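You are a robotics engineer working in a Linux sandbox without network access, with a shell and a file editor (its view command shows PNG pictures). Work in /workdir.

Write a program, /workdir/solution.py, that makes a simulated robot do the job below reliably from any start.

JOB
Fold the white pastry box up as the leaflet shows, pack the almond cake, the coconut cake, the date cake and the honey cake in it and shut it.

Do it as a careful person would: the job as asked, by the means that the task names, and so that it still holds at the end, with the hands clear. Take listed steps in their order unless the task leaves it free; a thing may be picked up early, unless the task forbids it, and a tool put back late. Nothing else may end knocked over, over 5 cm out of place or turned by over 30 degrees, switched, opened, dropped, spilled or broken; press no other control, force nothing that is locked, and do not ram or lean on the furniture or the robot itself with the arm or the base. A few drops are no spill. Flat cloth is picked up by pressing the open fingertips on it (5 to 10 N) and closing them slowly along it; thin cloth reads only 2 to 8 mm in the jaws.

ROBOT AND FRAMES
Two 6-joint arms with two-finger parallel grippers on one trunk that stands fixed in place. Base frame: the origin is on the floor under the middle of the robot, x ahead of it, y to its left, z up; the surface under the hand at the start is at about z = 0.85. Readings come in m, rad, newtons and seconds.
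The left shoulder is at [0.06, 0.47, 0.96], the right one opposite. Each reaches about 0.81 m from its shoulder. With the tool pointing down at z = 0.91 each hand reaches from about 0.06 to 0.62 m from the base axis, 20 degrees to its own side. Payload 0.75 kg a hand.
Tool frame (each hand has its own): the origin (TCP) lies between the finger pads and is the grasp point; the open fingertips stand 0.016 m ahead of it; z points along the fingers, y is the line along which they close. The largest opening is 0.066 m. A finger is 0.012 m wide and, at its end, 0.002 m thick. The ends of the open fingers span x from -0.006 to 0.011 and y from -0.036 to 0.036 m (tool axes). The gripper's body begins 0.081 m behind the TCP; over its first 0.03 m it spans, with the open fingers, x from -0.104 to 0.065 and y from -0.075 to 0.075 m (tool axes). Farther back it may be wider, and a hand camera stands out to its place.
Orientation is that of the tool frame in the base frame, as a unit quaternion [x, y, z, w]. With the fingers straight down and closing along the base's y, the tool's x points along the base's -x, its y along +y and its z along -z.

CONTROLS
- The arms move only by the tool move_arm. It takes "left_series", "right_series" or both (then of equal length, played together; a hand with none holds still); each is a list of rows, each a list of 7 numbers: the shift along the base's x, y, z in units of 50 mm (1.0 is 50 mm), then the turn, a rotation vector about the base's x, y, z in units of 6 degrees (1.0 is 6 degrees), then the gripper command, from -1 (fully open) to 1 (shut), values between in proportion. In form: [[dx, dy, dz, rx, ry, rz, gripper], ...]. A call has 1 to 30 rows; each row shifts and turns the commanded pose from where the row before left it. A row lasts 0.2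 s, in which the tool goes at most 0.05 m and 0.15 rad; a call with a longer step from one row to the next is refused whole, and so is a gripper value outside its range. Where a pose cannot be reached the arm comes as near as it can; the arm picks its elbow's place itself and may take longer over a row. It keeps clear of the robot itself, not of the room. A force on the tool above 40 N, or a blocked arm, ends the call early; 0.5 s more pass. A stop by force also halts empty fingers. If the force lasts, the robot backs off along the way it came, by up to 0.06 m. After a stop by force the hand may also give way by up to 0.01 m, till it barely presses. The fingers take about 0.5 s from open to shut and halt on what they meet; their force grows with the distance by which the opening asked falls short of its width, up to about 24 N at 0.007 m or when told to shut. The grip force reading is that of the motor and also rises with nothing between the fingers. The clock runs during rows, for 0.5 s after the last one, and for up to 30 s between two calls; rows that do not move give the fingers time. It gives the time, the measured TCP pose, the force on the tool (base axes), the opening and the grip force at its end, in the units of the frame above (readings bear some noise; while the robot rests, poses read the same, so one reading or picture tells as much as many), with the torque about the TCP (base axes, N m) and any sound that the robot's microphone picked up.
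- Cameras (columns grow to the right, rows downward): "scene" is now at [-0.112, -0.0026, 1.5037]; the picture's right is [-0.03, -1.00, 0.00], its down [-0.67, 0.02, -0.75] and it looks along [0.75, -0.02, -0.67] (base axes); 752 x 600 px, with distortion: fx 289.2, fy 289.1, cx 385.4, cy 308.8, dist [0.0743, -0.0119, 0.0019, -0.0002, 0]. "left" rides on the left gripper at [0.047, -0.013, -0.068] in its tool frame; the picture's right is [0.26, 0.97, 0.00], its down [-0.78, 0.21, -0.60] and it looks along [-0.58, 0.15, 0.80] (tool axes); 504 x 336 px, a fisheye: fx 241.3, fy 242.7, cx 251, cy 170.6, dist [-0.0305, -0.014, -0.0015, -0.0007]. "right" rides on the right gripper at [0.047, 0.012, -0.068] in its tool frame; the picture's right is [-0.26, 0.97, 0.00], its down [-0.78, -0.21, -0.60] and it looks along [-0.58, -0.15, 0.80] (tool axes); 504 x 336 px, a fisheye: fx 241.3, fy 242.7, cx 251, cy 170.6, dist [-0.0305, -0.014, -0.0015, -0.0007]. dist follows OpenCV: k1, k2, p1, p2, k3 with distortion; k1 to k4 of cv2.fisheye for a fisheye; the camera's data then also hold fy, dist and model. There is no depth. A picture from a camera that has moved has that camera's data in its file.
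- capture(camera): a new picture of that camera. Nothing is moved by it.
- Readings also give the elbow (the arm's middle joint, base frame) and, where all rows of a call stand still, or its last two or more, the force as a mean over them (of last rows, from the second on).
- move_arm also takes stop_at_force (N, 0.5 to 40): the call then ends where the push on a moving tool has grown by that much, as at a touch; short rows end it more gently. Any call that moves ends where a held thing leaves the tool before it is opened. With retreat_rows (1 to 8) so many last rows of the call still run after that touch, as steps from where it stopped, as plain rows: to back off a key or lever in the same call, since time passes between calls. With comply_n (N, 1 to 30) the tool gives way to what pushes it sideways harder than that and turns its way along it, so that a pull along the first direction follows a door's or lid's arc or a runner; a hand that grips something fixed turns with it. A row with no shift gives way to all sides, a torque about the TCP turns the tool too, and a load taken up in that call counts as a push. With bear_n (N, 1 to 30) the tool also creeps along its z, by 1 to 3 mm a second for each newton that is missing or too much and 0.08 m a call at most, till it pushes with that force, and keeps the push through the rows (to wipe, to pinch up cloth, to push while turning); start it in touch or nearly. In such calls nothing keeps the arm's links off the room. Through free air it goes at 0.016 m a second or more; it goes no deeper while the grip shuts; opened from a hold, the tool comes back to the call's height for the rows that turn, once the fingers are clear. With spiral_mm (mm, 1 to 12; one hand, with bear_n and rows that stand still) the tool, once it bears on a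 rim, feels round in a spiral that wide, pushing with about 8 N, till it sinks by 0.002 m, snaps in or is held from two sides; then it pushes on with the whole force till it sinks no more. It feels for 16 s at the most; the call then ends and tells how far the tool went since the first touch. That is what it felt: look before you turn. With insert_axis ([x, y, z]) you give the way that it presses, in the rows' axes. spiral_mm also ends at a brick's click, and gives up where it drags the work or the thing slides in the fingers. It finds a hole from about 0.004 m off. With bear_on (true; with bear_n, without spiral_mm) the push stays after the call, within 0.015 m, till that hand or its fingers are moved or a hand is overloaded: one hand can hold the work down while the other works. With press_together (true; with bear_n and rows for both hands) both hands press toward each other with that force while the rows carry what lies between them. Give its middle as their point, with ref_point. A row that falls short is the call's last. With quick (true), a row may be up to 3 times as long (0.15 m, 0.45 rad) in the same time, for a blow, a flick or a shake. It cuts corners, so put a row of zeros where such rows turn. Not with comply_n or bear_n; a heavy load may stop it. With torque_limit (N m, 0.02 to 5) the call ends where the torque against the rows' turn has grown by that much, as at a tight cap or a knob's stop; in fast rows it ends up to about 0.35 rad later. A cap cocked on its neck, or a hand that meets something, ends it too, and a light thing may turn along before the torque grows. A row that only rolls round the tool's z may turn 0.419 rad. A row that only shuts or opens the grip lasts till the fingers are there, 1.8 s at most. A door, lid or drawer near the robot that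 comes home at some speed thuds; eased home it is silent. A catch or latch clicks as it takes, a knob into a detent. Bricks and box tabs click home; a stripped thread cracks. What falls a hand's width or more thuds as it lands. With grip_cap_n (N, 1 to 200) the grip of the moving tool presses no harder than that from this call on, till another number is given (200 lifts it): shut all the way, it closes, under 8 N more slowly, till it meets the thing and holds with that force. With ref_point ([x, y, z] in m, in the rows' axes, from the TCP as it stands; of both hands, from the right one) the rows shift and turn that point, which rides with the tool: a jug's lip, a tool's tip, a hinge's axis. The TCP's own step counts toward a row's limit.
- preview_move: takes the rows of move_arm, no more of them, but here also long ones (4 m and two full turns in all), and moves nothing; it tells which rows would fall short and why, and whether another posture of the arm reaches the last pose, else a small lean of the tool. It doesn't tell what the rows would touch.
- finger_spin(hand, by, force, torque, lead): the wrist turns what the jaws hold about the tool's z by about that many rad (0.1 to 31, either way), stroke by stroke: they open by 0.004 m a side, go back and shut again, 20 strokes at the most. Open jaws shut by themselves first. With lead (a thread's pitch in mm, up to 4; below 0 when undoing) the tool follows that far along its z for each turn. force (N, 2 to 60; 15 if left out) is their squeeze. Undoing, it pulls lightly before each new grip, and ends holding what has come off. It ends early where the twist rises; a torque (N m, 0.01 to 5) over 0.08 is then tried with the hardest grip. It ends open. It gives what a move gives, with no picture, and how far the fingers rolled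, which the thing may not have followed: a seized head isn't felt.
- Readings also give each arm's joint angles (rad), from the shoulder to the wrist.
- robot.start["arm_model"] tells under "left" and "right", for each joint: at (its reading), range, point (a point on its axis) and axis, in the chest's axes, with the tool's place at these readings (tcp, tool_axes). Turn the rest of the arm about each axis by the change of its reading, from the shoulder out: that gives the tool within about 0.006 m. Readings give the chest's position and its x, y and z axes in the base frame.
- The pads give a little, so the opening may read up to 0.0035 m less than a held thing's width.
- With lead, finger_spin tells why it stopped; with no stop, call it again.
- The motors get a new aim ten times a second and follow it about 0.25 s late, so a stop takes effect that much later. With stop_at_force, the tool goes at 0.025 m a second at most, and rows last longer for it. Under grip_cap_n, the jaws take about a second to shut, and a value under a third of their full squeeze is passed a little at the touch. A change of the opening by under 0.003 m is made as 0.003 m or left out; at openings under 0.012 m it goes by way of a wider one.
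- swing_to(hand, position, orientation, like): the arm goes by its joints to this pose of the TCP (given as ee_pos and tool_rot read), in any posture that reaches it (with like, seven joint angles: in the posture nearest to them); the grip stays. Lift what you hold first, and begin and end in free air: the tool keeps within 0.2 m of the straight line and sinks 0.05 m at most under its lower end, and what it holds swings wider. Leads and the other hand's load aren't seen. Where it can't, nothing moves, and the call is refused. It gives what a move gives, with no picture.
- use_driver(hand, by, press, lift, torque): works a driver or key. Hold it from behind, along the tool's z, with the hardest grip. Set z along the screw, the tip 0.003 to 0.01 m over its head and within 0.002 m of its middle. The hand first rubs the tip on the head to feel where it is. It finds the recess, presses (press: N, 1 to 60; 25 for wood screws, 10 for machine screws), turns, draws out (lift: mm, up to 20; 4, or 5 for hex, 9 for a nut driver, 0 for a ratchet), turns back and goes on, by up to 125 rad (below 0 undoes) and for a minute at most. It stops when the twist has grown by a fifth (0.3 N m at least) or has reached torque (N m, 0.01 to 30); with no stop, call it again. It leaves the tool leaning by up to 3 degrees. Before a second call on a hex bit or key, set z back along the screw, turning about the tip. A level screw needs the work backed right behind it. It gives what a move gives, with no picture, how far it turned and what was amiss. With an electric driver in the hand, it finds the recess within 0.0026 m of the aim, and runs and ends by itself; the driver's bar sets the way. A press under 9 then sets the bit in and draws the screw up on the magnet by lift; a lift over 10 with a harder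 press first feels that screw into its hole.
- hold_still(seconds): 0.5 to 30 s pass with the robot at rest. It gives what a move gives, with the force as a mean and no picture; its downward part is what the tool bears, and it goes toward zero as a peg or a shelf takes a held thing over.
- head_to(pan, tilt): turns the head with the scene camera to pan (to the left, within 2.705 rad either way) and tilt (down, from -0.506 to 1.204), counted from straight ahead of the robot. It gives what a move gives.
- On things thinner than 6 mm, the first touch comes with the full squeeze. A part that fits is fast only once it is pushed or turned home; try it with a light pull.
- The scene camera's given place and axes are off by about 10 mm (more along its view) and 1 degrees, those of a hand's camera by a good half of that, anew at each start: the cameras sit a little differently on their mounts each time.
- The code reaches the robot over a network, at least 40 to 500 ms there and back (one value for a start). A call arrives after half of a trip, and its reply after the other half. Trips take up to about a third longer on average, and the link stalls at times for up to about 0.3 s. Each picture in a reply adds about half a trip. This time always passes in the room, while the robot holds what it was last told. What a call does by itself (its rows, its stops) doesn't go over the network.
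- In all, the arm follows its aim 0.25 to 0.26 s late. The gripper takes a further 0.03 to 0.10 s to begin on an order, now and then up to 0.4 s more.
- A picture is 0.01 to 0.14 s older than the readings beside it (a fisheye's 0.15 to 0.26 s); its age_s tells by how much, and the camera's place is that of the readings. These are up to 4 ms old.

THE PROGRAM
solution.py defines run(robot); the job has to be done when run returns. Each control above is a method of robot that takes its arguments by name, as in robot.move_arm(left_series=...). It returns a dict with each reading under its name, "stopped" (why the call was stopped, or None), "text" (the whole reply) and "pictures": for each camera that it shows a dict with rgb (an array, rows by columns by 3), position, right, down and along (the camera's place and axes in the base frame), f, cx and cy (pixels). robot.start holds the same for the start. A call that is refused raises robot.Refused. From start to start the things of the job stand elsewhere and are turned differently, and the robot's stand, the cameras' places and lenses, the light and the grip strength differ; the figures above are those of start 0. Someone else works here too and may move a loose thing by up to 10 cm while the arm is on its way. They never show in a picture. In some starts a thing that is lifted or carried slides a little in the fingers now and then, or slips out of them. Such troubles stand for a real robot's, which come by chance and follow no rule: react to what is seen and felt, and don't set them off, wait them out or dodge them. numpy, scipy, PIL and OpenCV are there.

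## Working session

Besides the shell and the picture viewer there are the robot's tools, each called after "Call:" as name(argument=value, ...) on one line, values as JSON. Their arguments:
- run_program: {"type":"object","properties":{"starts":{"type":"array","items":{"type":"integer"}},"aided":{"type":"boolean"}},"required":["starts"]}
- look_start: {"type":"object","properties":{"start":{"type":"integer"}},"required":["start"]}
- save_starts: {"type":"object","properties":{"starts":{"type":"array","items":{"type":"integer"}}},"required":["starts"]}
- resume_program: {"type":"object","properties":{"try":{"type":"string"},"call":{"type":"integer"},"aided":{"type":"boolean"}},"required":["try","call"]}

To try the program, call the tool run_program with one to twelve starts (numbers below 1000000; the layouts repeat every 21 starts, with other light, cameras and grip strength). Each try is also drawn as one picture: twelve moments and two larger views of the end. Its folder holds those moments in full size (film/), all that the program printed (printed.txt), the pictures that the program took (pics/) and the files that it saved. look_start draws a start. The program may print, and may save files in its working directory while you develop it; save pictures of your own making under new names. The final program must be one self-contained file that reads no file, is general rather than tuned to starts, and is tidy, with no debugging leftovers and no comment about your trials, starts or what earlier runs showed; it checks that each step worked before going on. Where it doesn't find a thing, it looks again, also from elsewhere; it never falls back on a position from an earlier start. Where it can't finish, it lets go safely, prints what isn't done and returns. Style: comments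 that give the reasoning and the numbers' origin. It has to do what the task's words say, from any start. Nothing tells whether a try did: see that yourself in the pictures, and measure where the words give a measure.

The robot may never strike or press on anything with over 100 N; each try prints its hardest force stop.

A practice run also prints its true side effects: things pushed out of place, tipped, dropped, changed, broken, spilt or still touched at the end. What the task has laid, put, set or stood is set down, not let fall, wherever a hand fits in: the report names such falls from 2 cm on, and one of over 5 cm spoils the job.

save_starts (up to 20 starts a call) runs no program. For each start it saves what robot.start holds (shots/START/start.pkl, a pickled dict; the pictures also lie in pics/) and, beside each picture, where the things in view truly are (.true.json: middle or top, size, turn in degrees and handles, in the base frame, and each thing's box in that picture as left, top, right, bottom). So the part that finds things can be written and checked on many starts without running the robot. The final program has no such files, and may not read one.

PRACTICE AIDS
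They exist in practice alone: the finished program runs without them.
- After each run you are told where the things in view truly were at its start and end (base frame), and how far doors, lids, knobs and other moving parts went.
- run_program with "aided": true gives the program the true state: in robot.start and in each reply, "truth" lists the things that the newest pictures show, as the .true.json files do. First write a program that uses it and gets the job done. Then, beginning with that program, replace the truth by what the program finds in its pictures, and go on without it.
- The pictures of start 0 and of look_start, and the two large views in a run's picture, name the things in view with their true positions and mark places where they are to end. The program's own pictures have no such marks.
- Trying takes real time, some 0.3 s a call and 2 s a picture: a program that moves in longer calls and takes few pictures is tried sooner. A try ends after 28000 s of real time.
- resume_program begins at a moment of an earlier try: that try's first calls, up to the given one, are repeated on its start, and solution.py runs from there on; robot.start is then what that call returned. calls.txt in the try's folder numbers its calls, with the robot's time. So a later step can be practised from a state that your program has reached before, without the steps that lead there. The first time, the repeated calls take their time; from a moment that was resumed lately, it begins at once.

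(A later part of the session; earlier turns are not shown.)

```bash
cd /workdir && cat dev/p6_bench.py dev/p9_job.py
```

```text
# ---------------------------------------------------------------- looking, holding and placing

L, R = HANDS
OTHER = {L: R, R: L}
SIDE = {L: -1, R: 1}    # the sign of u on each hand's side of the box
SQUARE = -90 * DEG      # the box's yaw with its lid away from the robot
SALVER_SEEN = 0.35      # a whole rim scores 0.5 to 0.9, other things 0.2


def tilted(u, v):
    """The direction of fingers that point down, and by so many degrees toward +u and +v."""
    return unit([np.tan(u * DEG), np.tan(v * DEG), -1])


def ramp(x, xs, ys):
    return float(np.interp(x, xs, ys))


def cos_sin(degrees):
    return np.cos(degrees * DEG), np.sin(degrees * DEG)


def up(T, height):
    return pose(p=height * Z) @ T


def lying(x, y, yaw=SQUARE):
    return pose(turn(yaw * Z), (x, y, TABLE))


class Bench:
    """The two hands at the table: where things are, and how they are held and shifted."""

    def __init__(self, robot):
        self.hands = Hands(robot)
        self.belief = self.hands.belief
        self.slid = np.zeros(2)    # how far the salver has been slid from its place

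    def at(self, tip, z, y=-X):
        """A hand's pose from box axes. Closing along -u, its camera looks toward the lid."""
        return self.belief.box() @ hand_at(tip, z, y)

    def along(self, vector):
        return self.belief.box()[:3, :3] @ np.array(vector, float)

    def shifted(self, T, vector):
        return pose(p=self.along(vector)) @ T

    def degrees(self, flap):
        return self.belief.angle(flap) / DEG

    def panels(self, **degrees):
        angles = self.belief.angles()
        for flap, value in degrees.items():
            angles[FLAPS.index(flap)] = value * DEG
        return panel_poses(angles)

    def risen(self, h, height):
        """The hand's pose straight above where it is, with the fingertips at least this high."""
        T = self.hands.aim(h)
        return up(T, max(0.0, TABLE + height - apply(T, TIP)[2]))

    def aside(self, h, gap=0.0):
        """The way to a place beside the box, out of the other hand's way."""
        return [self.risen(h, 0.075), Step(self.at((SIDE[h] * 0.15, -0.03, 0.09), tilted(-SIDE[h] * 22, 0)), gap)]

    # -------- looking

    def find(self, spread, photo=None):
        """Search the head camera's picture for the box, within so many degrees of its last yaw."""
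        belief, photo = self.belief, photo or self.hands.photo("scene")
        x, y, yaw = belief.x[belief.BOX]
        yaws = yaw + np.arange(-spread, spread, 4) * DEG
        _, *found = find_box(photo, belief.camera("scene", photo.pic), belief.angles(), np.array([x, y]), yaws)
        # The head camera's own error goes into what it finds, so the doubt is left wide.
        belief.assume(belief.BOX, found, [0.02, 0.02, 4 * DEG])
        return belief.see("scene", photo) >= SEEN

    def look(self, h, *guesses):
        """Measure the box from where the hand is. Someone may have moved it: then search for it."""
        belief, photo = self.belief, self.hands.photo(h)
        guesses = guesses or ({},)
        if h not in belief.mount:
            belief.mount[h] = fit_mount(photo, belief.given_mount[h], self.hands.opening(h), belief.rng)
        for attempt in range(3):
            if belief.see(h, photo, guesses) >= SEEN:
                return
            if attempt == 0:
                belief.doubt(0.012, 5, 4)
            elif attempt == 1:
                belief.assume_angles(guesses[0])
                self.find(50)
        raise Trouble("the box is not to be seen where it should be")

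    def survey(self):
        """Find the blank, the table's edge and the salver, and choose the place to work at."""
        hands, belief = self.hands, self.belief
        photo = Photo(hands.robot.start["pictures"]["scene"])
        belief.x[belief.BOX] = 0.4, 0.1, 0.0
        for y in (0.25, 0.33):
            if self.find(180, photo):
                break
            # The hands hide it: draw them apart and toward the robot.
            hands.move({h: [lying(0, 0) @ hand_at((SIDE[h] * y, 0.22, 0.17), -Z, -X)] for h in HANDS}, rest=2, free=True)
            photo = hands.photo("scene")
        else:
            raise Trouble("the flat box is not to be seen")
        x, y, _ = belief.x[belief.BOX]
        over = lying(x - 0.04, y)
        hands.move({L: [over @ hand_at((-0.01, 0, 0.11), -Z, -X)],
                    R: [over @ hand_at((max(0.22, y), -0.03, 0.12), tilted(-25, 0), -X)]}, rest=2, free=True)
        for h in HANDS:
            self.look(h)
        camera = belief.camera("scene", photo.pic)
        _, edge, slope = find_table_edge(photo, camera)
        _, self.salver = find_salver(photo, camera)
        self.see_salver()
        # Both hands reach well between y = 0.03 and 0.1; the leaflet stands 0.5 m left of the salver.
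        self.y = np.clip(self.salver[1] + 0.27, 0.03, 0.1)
        self.edge = edge + slope * self.y

    # -------- the salver

    def view_table(self, place, height=0.15):
        """The right hand's picture of a place from above, between its open fingers, and its camera."""
        T = lying(*place) @ hand_at((0.2 * height, -0.35 * height, height), tilted(-12, 0), -X)
        self.hands.go(R, self.risen(R, 0.07), Step(T, OPEN), rest=2, free=True)
        photo = self.hands.photo(R)
        return photo, self.belief.camera(R, photo.pic)

    def see_salver(self):
        """Measure the salver with the right hand's camera, or else search with the head's."""
        hands = self.hands
        for height in (0.15, 0.19, 0.17, 0.21):
            score, place = find_salver(*self.view_table(self.salver, height), self.salver, (0.22, 0.22))
            if score < SALVER_SEEN:
                hands.go(R, lying(0.3, -0.35) @ hand_at((0, 0, 0.2), -Z, -X))
                photo = hands.photo("scene")
                score, place = find_salver(photo, self.belief.camera("scene", photo.pic))
                self.salver = place if score > SALVER_SEEN else self.salver
                continue
            near, self.salver = np.linalg.norm(place - self.salver) < 0.04, place
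            if near:
                return place
        raise Trouble("the salver is not to be seen")

    def slide_salver(self, goal):
        """Slide the salver with one fingertip on its bare middle."""
        hands = self.hands
        for _ in range(4):
            way = goal - self.salver
            if np.linalg.norm(way) < 0.015:
                return
            T = lying(*self.salver) @ hand_at((0, 0, 0.004), tilted(-12, 8), -X)
            end = pose(p=np.r_[way + 0.012 * unit(way), 0]) @ T    # the soft arm trails by that
            hands.go(R, Step(up(T, 0.07), 0.0), up(T, 0.035), up(T, 0.008), Step(T, push=-11 * Z), Step(T, push=-11 * Z))
            hands.go(R, Step(end, push=-11 * Z), stride=0.018, rest=1)
            here = pose(p=hands.stray(R) * (1, 1, 0)) @ end
            hands.go(R, Step(here, push=-6 * Z), here, up(here, 0.04))
            start, self.salver = self.salver, apply(here, TIP)[:2]
            self.slid = self.slid + self.see_salver() - start
        raise Trouble("the salver does not slide")

    def make_room(self):
        """Slide the salver the least way that clears the flat blank and the hand at the right wing.
        It stays on the near part of the table, which is bare."""
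        def room(places):
            wing = np.array([self.lid_x() + 0.207, self.y - 0.21])
            return np.minimum(self.y - 0.243 - places[..., 1], np.linalg.norm(places - wing, axis=-1) - 0.11)

        if room(self.salver) < 0:
            places = np.mgrid[self.edge + 0.12:max(0.42, self.edge + 0.15):0.005, -0.35:0:0.005].reshape(2, -1).T
            places = places[room(places) > 0.018]
            self.slide_salver(places[np.linalg.norm(places - self.salver, axis=1).argmin()])

    def lid_x(self):
        """With the box's floor here, the lid is within reach and the floor's middle on the table."""
        return max(0.28, self.edge + 0.045)

    # -------- holding and shifting the box

    def hold(self, h, tip, z, force, y=-X, brace=(0, 0, 0), meanwhile=None):
        """Pin the box to the table with shut fingers, till that hand is given another goal."""
        hands, T = self.hands, self.at(tip, z, y)
        way = [Step(up(T, 0.062), 0.0), up(T, 0.014), up(T, 0.002), Step(T, push=-force / 2 * Z), Step(T, push=-force * Z)]
        hands.move({h: way, **({OTHER[h]: meanwhile} if meanwhile else {})})
        # The joints' friction takes a part of the lead: make up for what the reading lacks.
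        force += np.clip(1.3 * (force - hands.force(h)[2]), -5, 12)
        hands.holding[h] = Step(T, 0.0, self.along(brace) - force * Z)

    def drag_blank(self, x, y):
        """Bring the flat blank here, square, under pressing fingertips: two hands turn it."""
        hands, belief = self.hands, self.belief
        for _ in range(10):
            *now, yaw = belief.x[belief.BOX]
            spin = wrap(SQUARE - yaw)
            goal = np.array([x, y])
            while min(np.linalg.norm(apply(lying(*goal, a), MARK_PLACE)[:, :2] - self.salver, axis=1).min()
                      for a in yaw + np.linspace(0, spin, 12)) < SALVER_R + 0.008:
                goal[1] += 0.005    # keep off the salver in all of the turn that is still to come
            way = goal - now
            if np.linalg.norm(way) < 0.018 and abs(spin) < 6 * DEG:
                return
            # The blank follows by about two thirds, as the soft arms trail and the pads creep.
            way = 1.45 * way / max(1, np.linalg.norm(way) / 0.12)
            both = abs(spin) >= 6 * DEG and now[1] < 0.175
            spin = np.clip(1.4 * spin + 4 * DEG * np.sign(spin), -50 * DEG, 50 * DEG) * both
            spots = {h: SIDE[h] * 0.105 for h in HANDS} if both else {L: -0.02}

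            def press(h, t, height, force=0):
                spot = apply(lying(*(now + t * way), SQUARE + (t - 0.5) * spin), (spots[h], 0, CARD + height))
                return Step(lying(*spot[:2]) @ hand_at((0, 0, CARD + height), tilted(-SIDE[h] * 18, 8), -X), 0.0, -force * Z)

            goals = {h: [press(h, 0, 0.03)] for h in spots}
            if not both:
                goals[R] = [self.risen(R, 0.07), lying(0.33, min(now[1] + way[1], now[1], 0.15) - 0.24)
                            @ hand_at((0, 0, 0.09), tilted(-22, 0), -X)]
            hands.move(goals, free=True)
            hands.move({h: [press(h, 0, 0.007), press(h, 0, 0, 10), press(h, 0, 0, 10),
                            *[press(h, t, 0, 10) for t in np.linspace(1 / 8, 1, 8)], press(h, 1, 0, 10),
                            press(h, 0.85, 0, 2), press(h, 0.85, 0.03), press(h, 0.7, 0.085)] for h in spots}, rest=2)
            belief.x[belief.BOX] += np.r_[way, spin] / 1.45
            belief.doubt(0.004 + 0.12 * np.linalg.norm(way), 2 + 0.15 * abs(spin) / DEG, 0)
            self.look(L)
        raise Trouble("the flat box does not slide to the place for work")

    def wall_grip(self, lean=8):
        return self.at((-HALF_U, -0.015, 0.026), tilted(0, lean))

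    def take_wall(self, lean=8):
        """Pinch the left side wall with the left hand."""
        hands = self.hands
        for _ in range(3):
            hands.move({L: [self.risen(L, 0.075), Step(up(self.wall_grip(lean), 0.055), 0.035)], R: self.aside(R)},
                       rest=2, free=True)
            self.look(L)
            hands.go(L, self.wall_grip(lean), Step(self.wall_grip(lean), 0.0), rest=2)
            if 0.001 < hands.opening(L) < 0.005:
                return
            hands.go(L, Step(hands.aim(L), 0.035), hands.aim(L))
            self.belief.doubt(0.01, 4, 3)
        raise Trouble("the box's side is not to be gripped")

    def carry_wall(self, x, y, lean=8):
        """With the wall in the left hand, slide the box here."""
        start = self.wall_grip(lean)
        self.belief.x[self.belief.BOX] = x, y, SQUARE
        self.hands.go(L, up(start, 0.003), up(self.wall_grip(lean), 0.003), self.wall_grip(lean), stride=0.03)
        self.belief.doubt(0.004, 2, 2)

    def place(self, x, y, within=0.012):
        """Bring the box with its sides up here, square."""
        for slack in (1, 1.4, 1.8, 2.2, 2.6):
            *now, yaw = self.belief.x[self.belief.BOX]
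            if np.linalg.norm(np.subtract(now, (x, y))) < slack * within and abs(wrap(yaw - SQUARE)) < slack * 5 * DEG:
                return
            self.take_wall()
            self.carry_wall(x, y)
            self.hands.go(L, Step(self.wall_grip(), 0.035), self.wall_grip(), up(self.wall_grip(), 0.06), rest=2)
            self.look(L)
        raise Trouble("the box does not come to the place for work")

    def pad(self, crease, outward, sign, lean=0):
        """Poses for one finger's pad against a flap that hinges at `crease` and lies toward `outward`.

        The pad is `radius` from the crease, on the outside of the flap at `angle`; the fingers point
        `tilt` toward the box and `lean` along the crease. `sign` picks the finger."""
        crease = np.array([*crease, CARD / 2])

        def pad(radius, angle, tilt, gap=0.04, lift=0.0, out=0.0, over=0.0, down=0.0):
            """`out` and `over` push along the flap and across it, `down` on the table (N)."""
            (ca, sa), (ct, st), (cl, sl) = cos_sin(angle), cos_sin(tilt), cos_sin(lean)
            radial, across, low = outward * ca + Z * sa, Z * ca - outward * sa, outward * ct - Z * st
            tip = crease + radius * radial - ramp(angle, (0, 60), (0.001, 0.002)) * across + (lift + 0.0048 * abs(sl)) * Z
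            z = (-outward * st - Z * ct) * cl + np.cross(Z, outward) * sl
            return Step(self.at(tip - low * gap / 2, z, sign * low), gap, self.along(out * radial + over * across - down * Z))
        return pad


# ---------------------------------------------------------------- the cakes, and the whole job

# A zigzag leaves room for the fingers before and behind each cake, and for the wings and the tuck.
SLOTS = np.array([(-0.042, -0.02), (-0.014, 0.024), (0.014, -0.02), (0.042, 0.024)])
CAKE_SEEN = 0.42    # a cake scores 0.45 to 0.9, the salver's glare and engraving under 0.35
GRIP_HEIGHT = 0.008    # the fingertips above a cake's foot, which clears the salver's rim


def clearance(box, start, end):
    """The gap between the shut box, standing square at `box`, and the salver on a straight way."""
    way = np.linspace(start, end, 20)
    return np.linalg.norm(np.maximum(np.abs(way - box) - (HALF_V, HALF_U) - CARD, 0), axis=1).min() - SALVER_R


class Job(Lid):
    """Packs the cakes and tidies up."""

    def __init__(self, robot):
        super().__init__(robot)
        self.wanted = ["round"] * 3 + ["date"]    # almond, coconut and honey cake are round
        self.packed = np.zeros((0, 2))            # the cakes' places, in box axes

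    def in_box_axes(self, places):
        B = self.belief.box()
        return (places - B[:2, 3]) @ B[:2, :2]

    def outside(self, places):
        return (np.abs(self.in_box_axes(places)) > (HALF_U, HALF_V)).any(-1)

    def distance_to_packed(self, spots):
        return np.linalg.norm(spots[..., None, :] - self.packed, axis=-1).min(-1, initial=1.0)

    def free_slot(self):
        """The next slot; if a fallen cake is in the way of all, the roomiest place."""
        free = SLOTS[self.distance_to_packed(SLOTS) > 0.048]
        spots = np.mgrid[-0.046:0.047:0.004, -0.022:0.027:0.004].reshape(2, -1).T
        return free[0] if len(free) else spots[self.distance_to_packed(spots).argmax()]

    def loose_cake(self):
        """A cake that is still to be packed, looked for on the salver and then all round it."""
        for shift, radius in (((0, 0), 0.1), ((0, 0), 0.19), ((0, 0.1), 0.15), ((0.08, -0.04), 0.15), ((-0.08, -0.04), 0.15)):
            place = self.salver + shift
            cake = find_cake(*self.view_table(place, 0.04 + radius), place, radius, self.wanted, self.outside)
            if cake.score > CAKE_SEEN:
                return cake
        raise Trouble("a cake is not to be seen")

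    def take_cake(self, cake, put):
        """Grip a cake so that it will stand level when the hand is turned as in `put`."""
        hands = self.hands
        spin = 0 if cake.yaw is None else wrap(2 * (cake.yaw - np.arctan2(put[1, 1], put[0, 1])) + np.pi) / 2

        def grip(place, spin):
            turned = turn(spin * Z) @ put[:3, :3]
            return pose(turned, np.r_[place, TABLE + 0.004 + GRIP_HEIGHT] - turned @ TIP)

        # A last look from the posture of the grip takes out the arm's errors, and shows if it was moved.
        above = up(grip(cake.place, 0), 0.09)
        hands.go(R, Step(above, OPEN), up(grip(cake.place, spin) @ pose(p=-0.05 * Z), 0.015), rest=2, free=True)
        photo = hands.photo(R)
        seen = find_cake(photo, self.belief.camera(R, photo.pic), cake.place, 0.018, [cake.kind])
        if seen.score > 0.75 * CAKE_SEEN:
            T = grip(seen.place, spin)
            hands.go(R, Step(up(T, 0.03), cake.width + 0.018), up(T, 0.012), T, rest=1)
            hands.go(R, Step(T, 0.0), rest=5, grip_cap_n=3.5)    # cake keeps a dent from 7 N on
            if self.holds(cake):
                return True
            hands.go(R, Step(T, OPEN), T, up(T, 0.06))
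        hands.go(R, above)
        return False

    def holds(self, cake):
        return cake.width - 0.014 < self.hands.opening(R) < cake.width + 0.008

    def put_cake(self, cake, put):
        """Carry the cake over the wall and stand it on the floor. Tells whether it stayed in the hand."""
        hands, T = self.hands, self.hands.aim(R)
        put = up(put, hands.stray(R)[2])
        for way in ([up(T, 0.02), up(T, 0.066), up(put, 0.068), up(put, 0.025)], [up(put, 0.008), put]):
            stopped = hands.go(R, *way, rest=1, carrying=True)
            if not self.holds(cake):
                break
            if stopped:
                hands.go(R, way[-1], rest=1)
            hands.trim(R)
        held = self.holds(cake)
        hands.go(R, Step(hands.aim(R), max(hands.opening(R) + 0.011, cake.width + 0.005)), rest=1)
        hands.go(R, up(hands.aim(R), 0.02), self.risen(R, 0.085), up(put, 0.08))
        hands.untrim(R)
        return held

    def fell_in(self, cake):
        """Where in the box a cake that slipped has come to lie, or None."""
        def allowed(places):
            return ~self.outside(places) & (self.distance_to_packed(self.in_box_axes(places)) > 0.025)

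        middle = self.belief.box()[:2, 3]
        found = find_cake(*self.view_table(middle, 0.15), middle, 0.1, [cake.kind], allowed)
        return self.in_box_axes(found.place) if found.score > CAKE_SEEN else None

    def pack(self):
        hands = self.hands
        box = np.array([self.edge + 0.11, self.y])
        while box[1] < 0.13 and clearance(box, self.salver, self.salver - self.slid) < 0:
            box[1] += 0.005    # leave room for the salver to go back
        self.place(*box)
        hands.go(L, self.risen(L, 0.1), Step(self.at((-0.19, -0.06, 0.12), tilted(20, 5)), OPEN), rest=2, free=True)
        self.see_salver()
        for _ in range(10):
            cake = self.loose_cake()
            self.belief.doubt(0.002, 1, 1)
            self.look(L)
            slot = self.free_slot()
            put = hands.arm[R].leaned(self.at((*slot, CARD + GRIP_HEIGHT), tilted(-27, 0), -Y))
            if not self.take_cake(cake, put):
                continue
            place = slot if self.put_cake(cake, put) else self.fell_in(cake)
            if place is not None:
                self.packed = np.vstack([self.packed, place])
                self.wanted.remove(cake.kind)
            if not self.wanted:
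                hands.go(R, Step(self.at((0.1, -0.05, 0.11), tilted(-25, 10)), 0.0), grip_cap_n=200)
                return
        raise Trouble("a cake does not stay in the fingers")

    def return_salver(self):
        """Undo the slide that made room, as far as the box allows."""
        if np.linalg.norm(self.slid) > 0.02:
            goal = self.see_salver() - self.slid
            while clearance(self.belief.box()[:2, 3], self.salver, goal) < 0.004 and goal[1] > self.salver[1]:
                goal[1] -= 0.003
            self.slide_salver(goal)

    def let_go(self):
        """Ease off, open the jaws and take both hands up and away."""
        hands = self.hands
        hands.move({h: [Step(hands.tool(h), min(OPEN, hands.opening(h) + 0.012)), hands.tool(h), up(hands.tool(h), 0.05),
                        self.risen(h, 0.2)] for h in HANDS}, grip_cap_n=200)


def run(robot):
    job = Job(robot)
    steps = [("find the box and the salver", job.survey), ("make room on the table", job.make_room),
             ("fold the tray", job.fold_tray), ("fold the lid", job.fold_lid), ("pack the cakes", job.pack),
             ("shut the box", job.shut), ("slide the salver back", job.return_salver), ("take the hands away", job.let_go)]
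    for k, (_, step) in enumerate(steps):
        try:
            step()
        except (Trouble, robot.Refused) as reason:
            print(f"Stopped: {reason}. Not done: {'; '.join(name for name, _ in steps[k:])}.")
            with contextlib.suppress(Trouble, robot.Refused):
                job.let_go()
            return
    print("The box is folded, packed and shut.")
```

```bash
cd /workdir && cat dev/p3_belief.py dev/p5_find.py
```

```text
# ---------------------------------------------------------------- what is known, and how well

TIP = np.array([0.004, 0.0, 0.016])    # the middle between the fingertips, in tool axes
SEEN = 0.4                             # a right fit lays 0.5 to 0.9 of the marks on edges
JAW = 1.035                            # the fingertips' true gap for each metre of the reading


def finger_marks(opening):
    """Points and directions on the three edges that outline each finger for its hand camera."""
    half = opening / JAW / 2
    edges = [((0.0086, half + 0.0019, 0.016), (0.206, 0.422, -1), np.linspace(0.003, 0.028, 12)),
             ((-0.001, half - 0.0004, 0.016), (-0.355, 0.095, -1), np.linspace(0.003, 0.045, 14)),
             ((0.0086, half - 0.0004, 0.016), (-1, 0, 0), np.linspace(0.0024, 0.0072, 5))]
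    marks = [(TIP + JAW * ((np.array(p) + t * np.array(d)) * (1, s, 1) - TIP), unit(d) * (1, s, 1),
              (0.006, s * (half + 0.003), -0.004))
             for s in (1, -1) for p, d, ts in edges for t in ts]
    return map(np.array, zip(*marks))


def fit_mount(photo, mount, opening, rng):
    """Shift the camera on its hand till the black fingers lie where the picture shows them."""
    points, directions, cores = finger_marks(opening)
    pic, shift, sd = photo.pic, np.zeros(3), 0.006
    for reach, spread in ((45, 1), (20, 0.35), (6, 0.1), (3, 0), (3, 0)):
        camera = pose(p=shift) @ mount
        px = project(pic, camera, points)
        along = unit(project(pic, camera, points + 1e-3 * directions) - px)
        normal = np.c_[-along[:, 1], along[:, 0]]
        normal *= np.sign(((px - project(pic, camera, cores)) * normal).sum(1))[:, None]
        A = np.stack([((project(pic, camera, points - 1e-4 * e) - px) * normal).sum(1) for e in (X, Y, Z)], 1) * sd / 1e-4
        s = np.arange(-reach - 3, reach + 3.01, 0.5)
        profile = photo.sample(photo.grey, px[:, None] + s[:, None] * normal[:, None])
        rise = gaussian_filter1d(profile, 1.8, order=1, mode="nearest") * 5 * (np.roll(profile, 5, 1) < 110)
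        offset, strength = peaks(rise, s)
        merit = strength**2 / (strength**2 + 400)
        if spread:
            shift = shift + sd * search(A, offset, merit, shift / sd, spread, 15 * spread, reach, rng)
        else:
            w = merit[:, 0] / (1 + offset[:, 0] ** 2)
            shift = shift + sd * np.linalg.solve(A.T @ (w[:, None] * A) + np.eye(3), A.T @ (w * offset[:, 0]))
    return pose(p=shift) @ mount


class Belief:
    """A Kalman filter over the robot's errors and the box's state, fed with pictures of the box.

    Each arm has fixed errors of its joints' zeros, a smaller part that changes with the
    posture, and a lean of its camera. The head camera has a fixed error of its own."""

    ZERO = {"left": slice(0, 6), "right": slice(6, 12)}
    WANDER = {"left": slice(12, 18), "right": slice(18, 24)}
    LEAN = {"left": slice(24, 30), "right": slice(30, 36), "scene": slice(36, 42)}
    BOX, ANGLES = slice(42, 45), slice(45, 45 + len(FLAPS))
    WANDER_SD = np.array([0.2, 0.2, 0.25, 0.3, 0.35, 0.3]) * DEG

    def __init__(self, start):
        chest = np.array(start["chest position"])
        self.chain = {h: Chain(start["arm_model"][h], chest) for h in HANDS}
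        self.given_mount = {h: inverse(read_pose(start, h)) @ given_pose(start["pictures"][h]) for h in HANDS}
        self.mount = {}
        self.q = {h: self.chain[h].at for h in HANDS}
        self.rng = np.random.default_rng(0)
        self.x = np.zeros(45 + len(FLAPS))
        zero, lean = np.array([1.5, 1.2, 1.5, 2.5, 2.5, 2.5]) * DEG, [0.0008] * 3 + [0.006] * 3
        sd = np.r_[zero, zero, self.WANDER_SD, self.WANDER_SD, lean, lean, 0.007, 0.007, 0.012, [DEG] * 3,
                   0.02, 0.02, 0.08, np.full(len(FLAPS), 0.2 * DEG)]
        self.P = np.diag(sd**2)

    def read(self, h, tool, near):
        """Take in a hand's pose as the motors read it."""
        q = self.chain[h].solve(tool, near)[0]
        # What changes with the posture is forgotten over about 0.6 rad of travel.
        keep = np.ones(len(self.x))
        keep[self.WANDER[h]] = np.exp(-np.linalg.norm((q - self.q[h]) * (1, 1, 1, 0.6, 0.6, 0.3)) / 0.6)
        self.x *= keep
        self.P *= np.outer(keep, keep)
        self.P[self.WANDER[h], self.WANDER[h]] += np.diag((1 - keep[self.WANDER[h]] ** 2) * self.WANDER_SD**2)
        self.q[h] = q

    def error(self, h, x=None):
        x = self.x if x is None else x
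        return x[self.ZERO[h]] + x[self.WANDER[h]]

    def tool(self, h, x=None):
        return self.chain[h].forward(self.q[h] + self.error(h, x))[0]

    def box(self, x=None):
        bx, by, yaw = (self.x if x is None else x)[self.BOX]
        return pose(turn(yaw * Z), (bx, by, TABLE))

    def angles(self):
        return self.x[self.ANGLES].copy()

    def angle(self, flap):
        return self.x[self.ANGLES][FLAPS.index(flap)]

    def camera(self, name, pic, x=None):
        x = self.x if x is None else x
        if name == "scene":
            return given_pose(pic) @ nudge(x[self.LEAN[name]])
        # The fingers fix the camera but for a turn about their tips.
        return self.tool(name, x) @ pose(p=TIP) @ nudge(x[self.LEAN[name]]) @ pose(p=-TIP) @ self.mount[name]

    def assume(self, where, value, sd):
        """Replace some of the state by a new value that owes nothing to the rest."""
        self.x[where] = value
        self.P[where, :] = self.P[:, where] = 0
        index = np.arange(len(self.x))[where]
        self.P[index, index] = np.square(sd)

    def assume_angles(self, angles):
        """`angles` gives degrees and their doubt for some flaps."""
        for flap, (degrees, sd) in angles.items():
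            self.assume(self.ANGLES.start + FLAPS.index(flap), degrees * DEG, sd * DEG)

    def doubt(self, shift, yaw, bend):
        """Work on the box may have shifted it (m), turned it and bent its raised flaps (degrees)."""
        self.P[self.BOX, self.BOX] += np.diag([shift, shift, yaw * DEG]) ** 2
        self.P[self.ANGLES, self.ANGLES] += np.diag(bend * DEG * (np.abs(self.angles()) > 3 * DEG)) ** 2

    def see(self, name, photo, guesses=({},)):
        """Take in one picture under the guess about the flaps that fits it best.
        Gives the share of the marks in sight that met an edge; under SEEN nothing is changed."""
        before, fits = (self.x, self.P), []
        doubtful = [k for k, panel in enumerate(NAMES) if any(panel in guess for guess in guesses)]
        for guess in guesses:
            self.x, self.P = before[0].copy(), before[1].copy()
            self.assume_angles(guess)
            index, match = self.update(name, photo)
            # A mark with no edge under it speaks against a guess.
            fits.append(((match - 0.3).sum(), match.mean(), self.x, self.P))
            own = match[np.isin(MARK_PANEL[index], doubtful)]
            if len(own) > 15 and own.mean() > 0.6:
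                break
        _, share, *after = max(fits, key=lambda fit: fit[0])
        self.x, self.P = after if share >= SEEN else before
        return share

    def update(self, name, photo):
        """Fit the model to the picture and filter the result in. Gives the marks and their matches."""
        def relative(x):
            return inverse(self.box(x)) @ self.camera(name, photo.pic, x)

        def change(x):
            D = seen_from @ inverse(relative(x))
            return np.r_[D[:3, 3], rotvec(D[:3, :3]), x[self.ANGLES] - self.x[self.ANGLES]]

        seen_from = relative(self.x)
        H = np.zeros((6 + len(FLAPS), len(self.x)))
        H[6:, self.ANGLES] = np.eye(len(FLAPS))
        parts = [self.LEAN[name], self.BOX] + ([] if name == "scene" else [self.ZERO[name], self.WANDER[name]])
        for i in np.r_[tuple(parts)]:
            H[:, i] = change(self.x + 1e-5 * np.eye(len(self.x))[i]) / 1e-5
        S = H @ self.P @ H.T + np.diag(np.r_[[0.0004] * 3, [0.003] * 3, np.zeros(len(FLAPS))] ** 2)
        found = photo.fit(seen_from, self.angles(), S, self.rng)
        if found is None:
            return np.zeros(1, int), np.zeros(1)
        y, information, index, match = found
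        K = self.P @ H.T @ np.linalg.inv(S)
        target = y
        for _ in range(3):
            x = self.x + K @ target
            target = y + H @ (x - self.x) - change(x)
        P = self.P - K @ (S - np.linalg.inv(np.linalg.inv(S) + information)) @ K.T
        self.x, self.P = x, (P + P.T) / 2
        return index, match


def read_pose(reply, h):
    return pose(Rotation.from_quat(reply[h + "_tool_rot"]).as_matrix(), reply[h + "_ee_pos"])


# ---------------------------------------------------------------- finding things anywhere on the table

SALVER_R, SALVER_H = 0.093, 0.006
CAKE_TOP = 0.02    # the cakes' shoulders, above the table


def on_plane(eye, points, height):
    """Where the rays from the eye through the points meet a level plane."""
    return (eye + (points - eye) * ((height - eye[2]) / (points[:, 2] - eye[2]))[:, None])[:, :2]


def circle(radius, n):
    around = np.linspace(0, 2 * np.pi, n, endpoint=False)
    outward = np.c_[np.cos(around), np.sin(around)]
    return radius * outward, outward


class Plan:
    """The edges in a picture, laid onto a level plane, so that outlines can be slid over them.

    An edge's direction is kept as a doubled angle: the salver shines, so it and the white
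    things may be lighter or darker than what lies next to them."""

    def __init__(self, photo, camera, height, middle=(0.45, 0.03), half=(0.42, 0.62), cell=0.004):
        self.cell = cell
        self.xs, self.ys = (np.arange(m - h, m + h, cell) for m, h in zip(middle, half))
        self.rgb, clear = (plan_view(photo.pic, camera, pose(p=height * Z), self.xs, self.ys, image)
                           for image in (cv2.GaussianBlur(photo.pic["rgb"], (0, 0), 0.7), 1 - photo.blind))
        self.light = cv2.GaussianBlur(np.log(self.rgb.astype(np.float32) + 20), (0, 0), 0.8)
        dy, dx = np.gradient(self.light, axis=(0, 1))
        doubled = np.dstack([(dx * dx - dy * dy).mean(2), 2 * (dx * dy).mean(2)])
        # Faint edges count nearly as much as strong ones: white card lies on a pale table.
        self.clear = clear > 0.9
        self.edges = doubled / (np.linalg.norm(doubled, axis=2, keepdims=True) + 0.025**2) * self.clear[..., None]

    def slide(self, points, normals):
        """For each place, how well an outline around it lies on edges (1 at best)."""
        cells = np.rint(points / self.cell).astype(int)
        low, high = np.minimum(cells.min(0), 0), np.maximum(cells.max(0), 0)
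        shape = np.zeros((*(high - low + 1)[::-1], 2), np.float32)
        nx, ny = normals.T
        np.add.at(shape, tuple((cells - low).T[::-1]), np.c_[nx * nx - ny * ny, 2 * nx * ny] / len(points))
        padded = np.pad(self.edges, ((-low[1], high[1]), (-low[0], high[0]), (0, 0)))
        return cv2.GaussianBlur(cv2.matchTemplate(padded, shape, cv2.TM_CCORR), (0, 0), 0.7)

    def best(self, score):
        j, i = np.unravel_index(score.argmax(), score.shape)
        return score[j, i], self.xs[i], self.ys[j]


def find_box(photo, camera, angles, near, yaws):
    """Score, x, y and yaw of the box with these flap angles. `near` only sets the perspective."""
    plan, eye, found = Plan(photo, camera, TABLE + CARD), camera[:3, 3], []
    poses, cut = panel_poses(angles), MARK_KIND == CUT
    T = np.array([poses[name] for name in NAMES])[MARK_PANEL[cut]]
    points = np.einsum("nij,nj->ni", T[:, :3, :3], MARK_PLACE[cut]) + T[:, :3, 3]
    further = points + 0.002 * np.einsum("nij,nj->ni", T[:, :3, :3], np.cross(Z, MARK_OUT[cut]))
    for yaw in yaws:
        B = pose(turn(yaw * Z), (*near, TABLE))
        seen = ~hidden(poses, apply(inverse(B), eye), points, MARK_PANEL[cut])
        a, b = (on_plane(eye, apply(B, p[seen]), TABLE + CARD) for p in (points, further))
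        found.append((*plan.best(plan.slide(a - near, unit(b - a)[:, ::-1] * (1, -1))), yaw))
    return max(found)


def find_salver(photo, camera, near=(0.45, 0.03), half=(0.42, 0.62)):
    plan = Plan(Photo(photo.pic, 0.25), camera, TABLE + SALVER_H, near, half, 0.003)
    score, x, y = plan.best(plan.slide(*circle(SALVER_R, 150)))
    return score, np.array([x, y])


class Cake:
    """A cake as one picture shows it. `yaw` is that of the date cake's long axis, else None."""

    def __init__(self, score, place, yaw):
        self.score, self.place, self.yaw = score, place, yaw
        self.kind, self.width = ("round", 0.046) if yaw is None else ("date", 0.036)

    def outline(self):
        if self.yaw is None:
            return circle(0.022, 48)
        corners = np.array([(0.027, 0), (0, 0.018), (-0.027, 0), (0, -0.018)]) @ turn(self.yaw * Z)[:2, :2].T
        sides = np.roll(corners, -1, 0) - corners
        return (np.vstack([corners + t * sides for t in np.linspace(0.1, 0.9, 12)]),
                np.tile(unit(sides)[:, ::-1] * (1, -1), (12, 1)))

    def best(self, plan, eye, allowed):
        """The cake of this shape that fits best. Its outline is its top's on the side away from the
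        eye, and its foot's on the side toward it."""
        points, normals = self.outline()
        far = normals @ (self.place - eye[:2]) > 0
        seen = on_plane(eye, np.c_[self.place + points, TABLE + np.where(far, CAKE_TOP, 0.008)], TABLE + CAKE_TOP)
        score, *place = plan.best(plan.slide(seen - self.place, normals) * allowed)
        return Cake(score, np.array(place), self.yaw)


def find_cake(photo, camera, near, radius, kinds, allowed=None):
    """The likeliest cake of these kinds ("round", "date") within `radius` of a place.
    `allowed` tells for an array of places where it may be."""
    plan = Plan(Photo(photo.pic, 0.2), camera, TABLE + CAKE_TOP, near, (radius + 0.04,) * 2, 0.002)
    eye, places = camera[:3, 3], np.dstack(np.meshgrid(plan.xs, plan.ys))
    free = (np.linalg.norm(places - near, axis=2) < radius) & (allowed(places) if allowed else True)
    yaws = [None] * ("round" in kinds) + list(np.arange(0, 180, 5) * DEG) * ("date" in kinds)
    cake = max((Cake(0, near, yaw).best(plan, eye, free) for yaw in yaws), key=lambda c: c.score)
    # Once more, in the perspective of its own place.
    return cake.best(plan, eye, free & (np.linalg.norm(places - cake.place, axis=2) < 0.008))


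def find_table_edge(photo, camera):
    """Score, x at y = 0 and slope of the table's near edge, where its top turns to its darker face."""
    plan = Plan(photo, camera, TABLE, (0.25, 0.1), (0.12, 0.35), 0.002)
    rise = np.clip(10 * np.gradient(plan.light.mean(2), axis=1), 0, 1)
    rows, found = np.arange(len(plan.ys))[:, None], []
    for slope in np.arange(-0.14, 0.14, 0.005):
        columns = np.arange(len(plan.xs)) + (slope * plan.ys / plan.cell)[:, None]
        score = map_coordinates(rise, np.broadcast_arrays(rows, columns), order=1).mean(0)
        found.append((score.max(), slope, score))
    most, slope, score = max(found, key=lambda f: f[0])
    top = np.flatnonzero((score > 0.6 * most) & (score >= np.roll(score, 1)) & (score >= np.roll(score, -1)))[-1]
    return score[top], plan.xs[top], slope
```

```bash
cd /workdir && cat dev/s.sh; dev/s.sh 045_start26 shut | head -60; ls runs/045_start26
```

```text
#!/bin/bash
# s.sh run from [to] : the log between stage marks, shortened
awk -v a="== $2" -v b="== ${3:-zzz}" 'index($0,a)==1{f=1} index($0,b)==1{f=0} f' /workdir/runs/$1/out.txt | sed -E 's/ op 0.0//g; s/ [0-9]+s\] /] /; s/_([a-z])[a-z]*:[0-9][0-9]/_\1/; s/(alm|coc|hon|dat|cak|[lr][fb]e|[lr]s|fr|to|in)=[-0-9,/t]* ?//g; s/ +$//' | cut -c1-${W:-170}
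== shut call 219
[220] view_l57 L -130,-4,149 off 0,-4,-1 F -4,-3,-2 op 68.3 |
  (221) see left 0.66 0.1s err -1,2,1 fr 83/89 lw 95/91
[222] lower_l56 R 18,-84,18 off -2,-1,-2 F 4,-1,2 L -21,195,90 off -1,1,5 F -5,-7,-1 op 68.3 |
[223] lower_l58 L -20,-60,102 off 0,1,-1 F 5,5,1 op 68.3 | box=317,53,-89 li=63
[224] lower_l60 R 29,90,17 off -1,1,-5 F -6,8,-2 | box=315,53,-89 ba=90
[225] lower_l62 L -21,-50,93 off -1,1,-2 F -5,-5,0 op 45.7 | box=312,53,-89 li=66
[226] lower_l63 L -26,-40,78 off -6,6,-3 F 4,-1,1 op 33.0 R 30,86,17 off 0,-3,-5 F -3,9,-1 | box=318,58,-94 li=71 tu=112
[227] lower_l65 L -25,-42,57 off -5,8,-2 F -2,-2,4 op 33.5 | box=318,59,-95 li=81 tu=113
[228] lower_l67 L -22,-47,55 off -2,4,-2 F -1,2,5 op 33.2 R 32,107,25 off 2,3,3 F 6,-6,0 | box=318,56,-94 li=82 tu=105
[229] lower_l69 L -20,-77,95 off 0,2,-2 F 0,-1,-3 op 68.3 R 153,118,88 off 3,4,-4 F -3,6,0 | box=290,55,-94 li=83 tu=91
[230] view_s76 L -101,-118,109 off -1,2,-1 F 5,2,0 op 68.3 |
  (231) see left 0.41 0.2s err 34,-2,0 fr 82/89 to 92/87 in 96/92 li 46/83!! tu 71/91!! lw 95/91
[232] view_l57 L -130,1,149 off 0,1,-1 F -3,-4,-2 op 68.3 | ba=86
  (233) see left 0.23 0.1s err 34,-2,0 ba 34/86 lw 95/91
  (233) see left 0.27 0.2s err 34,-2,0 ba 34/86 lw 95/91
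  (234) see scene 0.53 0.1s err 7,5,0 ba 42/86!! li 93/83 lw 96/91
  (234) see left 0.69 0.1s err 4,6,0 li 91/83 lw 96/91
[235] lower_l56 R 18,-84,20 off -2,-1,0 F 5,-1,0 L -19,-69,62 off 1,-2,1 F 1,0,2 op 68.3 | box=294,56,-93 ba=47 li=43
[236] lower_l58 L -24,-66,100 off -4,-4,-3 F -1,1,-1 op 68.3 | box=295,56,-93 tu=65
[237] lower_l60 R 29,92,18 off -1,3,-4 F -5,5,-2 | box=266,88,-91 ba=48 li=45
[238] lower_l62 L -22,-46,89 off -2,-1,-2 F 5,4,0 op 36.9 | box=265,88,-91 rw=97
[239] lower_l63 L -25,-39,80 off -5,7,-1 F 6,3,0 op 32.4 R 26,73,15 off -4,-16,-7 F -6,5,-2 | box=253,97,-94
[240] lower_l65 L -26,-41,58 off -6,10,-1 F 1,1,2 op 32.4 |
[241] lower_l67 L -22,-51,55 off -2,0,-2 F 1,1,3 op 35.5 R 33,106,23 off 3,2,1 F 5,-3,0 |
[242] lower_l69 L -21,-80,96 off -1,0,-1 F 0,-1,-4 op 68.3 R 153,115,88 off 3,1,-4 F -4,5,-1 |
[243] view_s76 L -102,-120,112 off -2,0,2 F 4,1,1 op 68.3 |
  (244) see left 0.42 0.3s err 39,-26,1 fr 80/89 in 99/92 lw 96/91 rbe 92/89
[245] view_l57 L -134,-4,144 off -4,-4,-6 F -3,-3,-2 op 68.3 |
  (246) see left 0.28 0.1s err 39,-26,1 ba 55/48 lfe 84/90 lw 96/91 rbe 92/89
  (246) see left 0.38 0.1s err 39,-26,1 ba 55/48 lfe 84/90 lw 96/91 rbe 92/89
  (247) see scene 0.63 0.1s err 6,0,3 ba 62/48 li 33/45 ls 100/89 lfe 85/90 lw 95/91
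  (247) see left 0.54 0.1s err 6,1,2 ba 58/48 li 36/45 ls 99/89 lfe 85/90 rbe 94/89 rw 103/97
[248] lower_l56 R 20,-86,21 off 0,-3,1 F 6,0,1 L -21,75,157 off -1,-1,2 F 1,1,2 op 68.3 | box=257,98,-93
[249] lower_l58 L -20,-62,105 off 0,0,2 F 1,2,2 op 68.3 | li=69
[250] lower_l60 R 31,89,20 off 1,0,-2 F -8,6,-1 | box=254,99,-94 ba=85 li=67
[251] lower_l62 L -19,-51,91 off 1,-1,-2 F 1,1,4 op 43.6 | ba=86 li=72
[252] lower_l63 L -22,-43,81 off -2,3,0 F 1,-2,3 op 33.8 R 31,85,21 off 1,-4,-1 F -3,8,-1 | box=255,102,-97 li=77 tu=109
[253] lower_l65 L -23,-46,59 off -3,4,-1 F -1,-2,4 op 34.1 | box=257,104,-98 ba=87 li=83 tu=107
[254] lower_l67 L -21,-51,57 off -1,0,0 F 1,-1,5 op 33.6 R 30,105,26 off 0,1,4 F 6,-4,0 | box=258,102,-98 li=85 tu=93
[255] lower_l69 L -22,-78,99 off -2,1,2 F 0,-1,-3 op 68.1 R 151,115,91 off 1,1,-1 F -5,4,-1 | box=239,107,-93 tu=91
[256] view_s76 L -99,-119,112 off 1,1,2 F 5,1,1 op 68.1 |
  (257) see left 0.48 0.3s err 36,1,0 fr 81/89 to 83/87 ls 97/89 rbe 94/89 rw 103/97
[258] press_l86 L -13,-53,44 off -3,-5,-6 F 1,1,3 | ba=88 li=94 tu=86
[259] press_l89 L -10,-47,100 off 0,0,0 F 1,0,-3 |
[260] view_s76 L -99,-119,113 off 1,1,3 F 3,3,1 op 68.0 |
  (261) see left 0.56 0.3s err 22,-2,0 fr 78/89 to 78/87 in 111/92 li 86/94 tu 93/86 ls 98/89 lw 87/91 rbe 94/89 rw 103/97
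[262] press_l86 L -15,-59,40 off -5,-11,-10 F 1,0,6 | box=239,107,-93/t8 li=95 tu=85
[263] press_l89 L -13,-49,96 off -3,-1,-3 F 0,0,-3 | box=239,107,-93
[264] view_s76 L -101,-118,109 off -1,2,-1 F 4,2,1 op 68.0 |
  (265) see left 0.52 0.4s err 25,-5,0 fr 79/89 to 82/87 li 90/95 tu 91/85 ls 97/90 lw 87/91 rbe 94/89 rw 103/97
[266] press_l86 L -15,-59,41 off -5,-11,-9 F -1,-2,12 | box=239,107,-93/t9
[267] press_l89 L -11,-48,100 off -1,-1,0 F 0,-1,-3 | box=239,107,-93 ba=87 tu=84
[268] view_s76 L -99,-121,113 off 1,-1,3 F 3,2,1 op 68.0 |
  (269) see left 0.53 0.4s err 24,-5,0 fr 76/89 to 82/87 li 81/95!! tu 88/84 ls 98/90 lw 86/91 rbe 94/89 rw 103/97
== return_salver call 269
DONE
[270] let_g49 L -102,-121,200 off -2,-1,0 F 0,-1,-4 op 68.0 R 155,113,197 off 2,1,-3 F 0,1,-3 op 12.4 |
at_112_fold_lid.pkl
at_122_fold_wing_left.pkl
at_12_raise_side_left.pkl
at_134_fold_wing_right.pkl
at_146_raise_lid.pkl
at_156_bend_tuck.pkl
at_165_pack.pkl
at_219_shut.pkl
at_269_return_salver.pkl
at_26_raise_side_right.pkl
at_45_fold_ears_right.pkl
at_57_fold_ears_left.pkl
at_69_crease_front.pkl
at_87_roll_front.pkl
cake_176.pkl
cake_179.pkl
cake_187.pkl
cake_190.pkl
cake_198.pkl
cake_201.pkl
cake_209.pkl
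cake_212.pkl
calls.txt
film
film.png
log.pkl
out.txt
pics
printed.txt
see_0.pkl
see_105.pkl
see_106.pkl
see_11.pkl
see_111.pkl
see_112.pkl
see_114.pkl
see_122.pkl
see_124.pkl
see_126.pkl
see_134.pkl
see_136.pkl
see_138.pkl
see_14.pkl
see_146.pkl
see_148.pkl
see_156.pkl
see_163.pkl
see_167.pkl
see_171.pkl
see_177.pkl
see_188.pkl
see_199.pkl
see_2.pkl
see_210.pkl
see_221.pkl
see_231.pkl
see_233.pkl
see_234.pkl
see_244.pkl
see_246.pkl
see_247.pkl
see_25.pkl
see_257.pkl
see_261.pkl
see_265.pkl
see_269.pkl
see_28.pkl
see_3.pkl
see_39.pkl
see_45.pkl
see_51.pkl
see_55.pkl
see_57.pkl
see_65.pkl
see_69.pkl
see_71.pkl
see_75.pkl
see_79.pkl
see_8.pkl
see_86.pkl
see_93.pkl
solution.py
```

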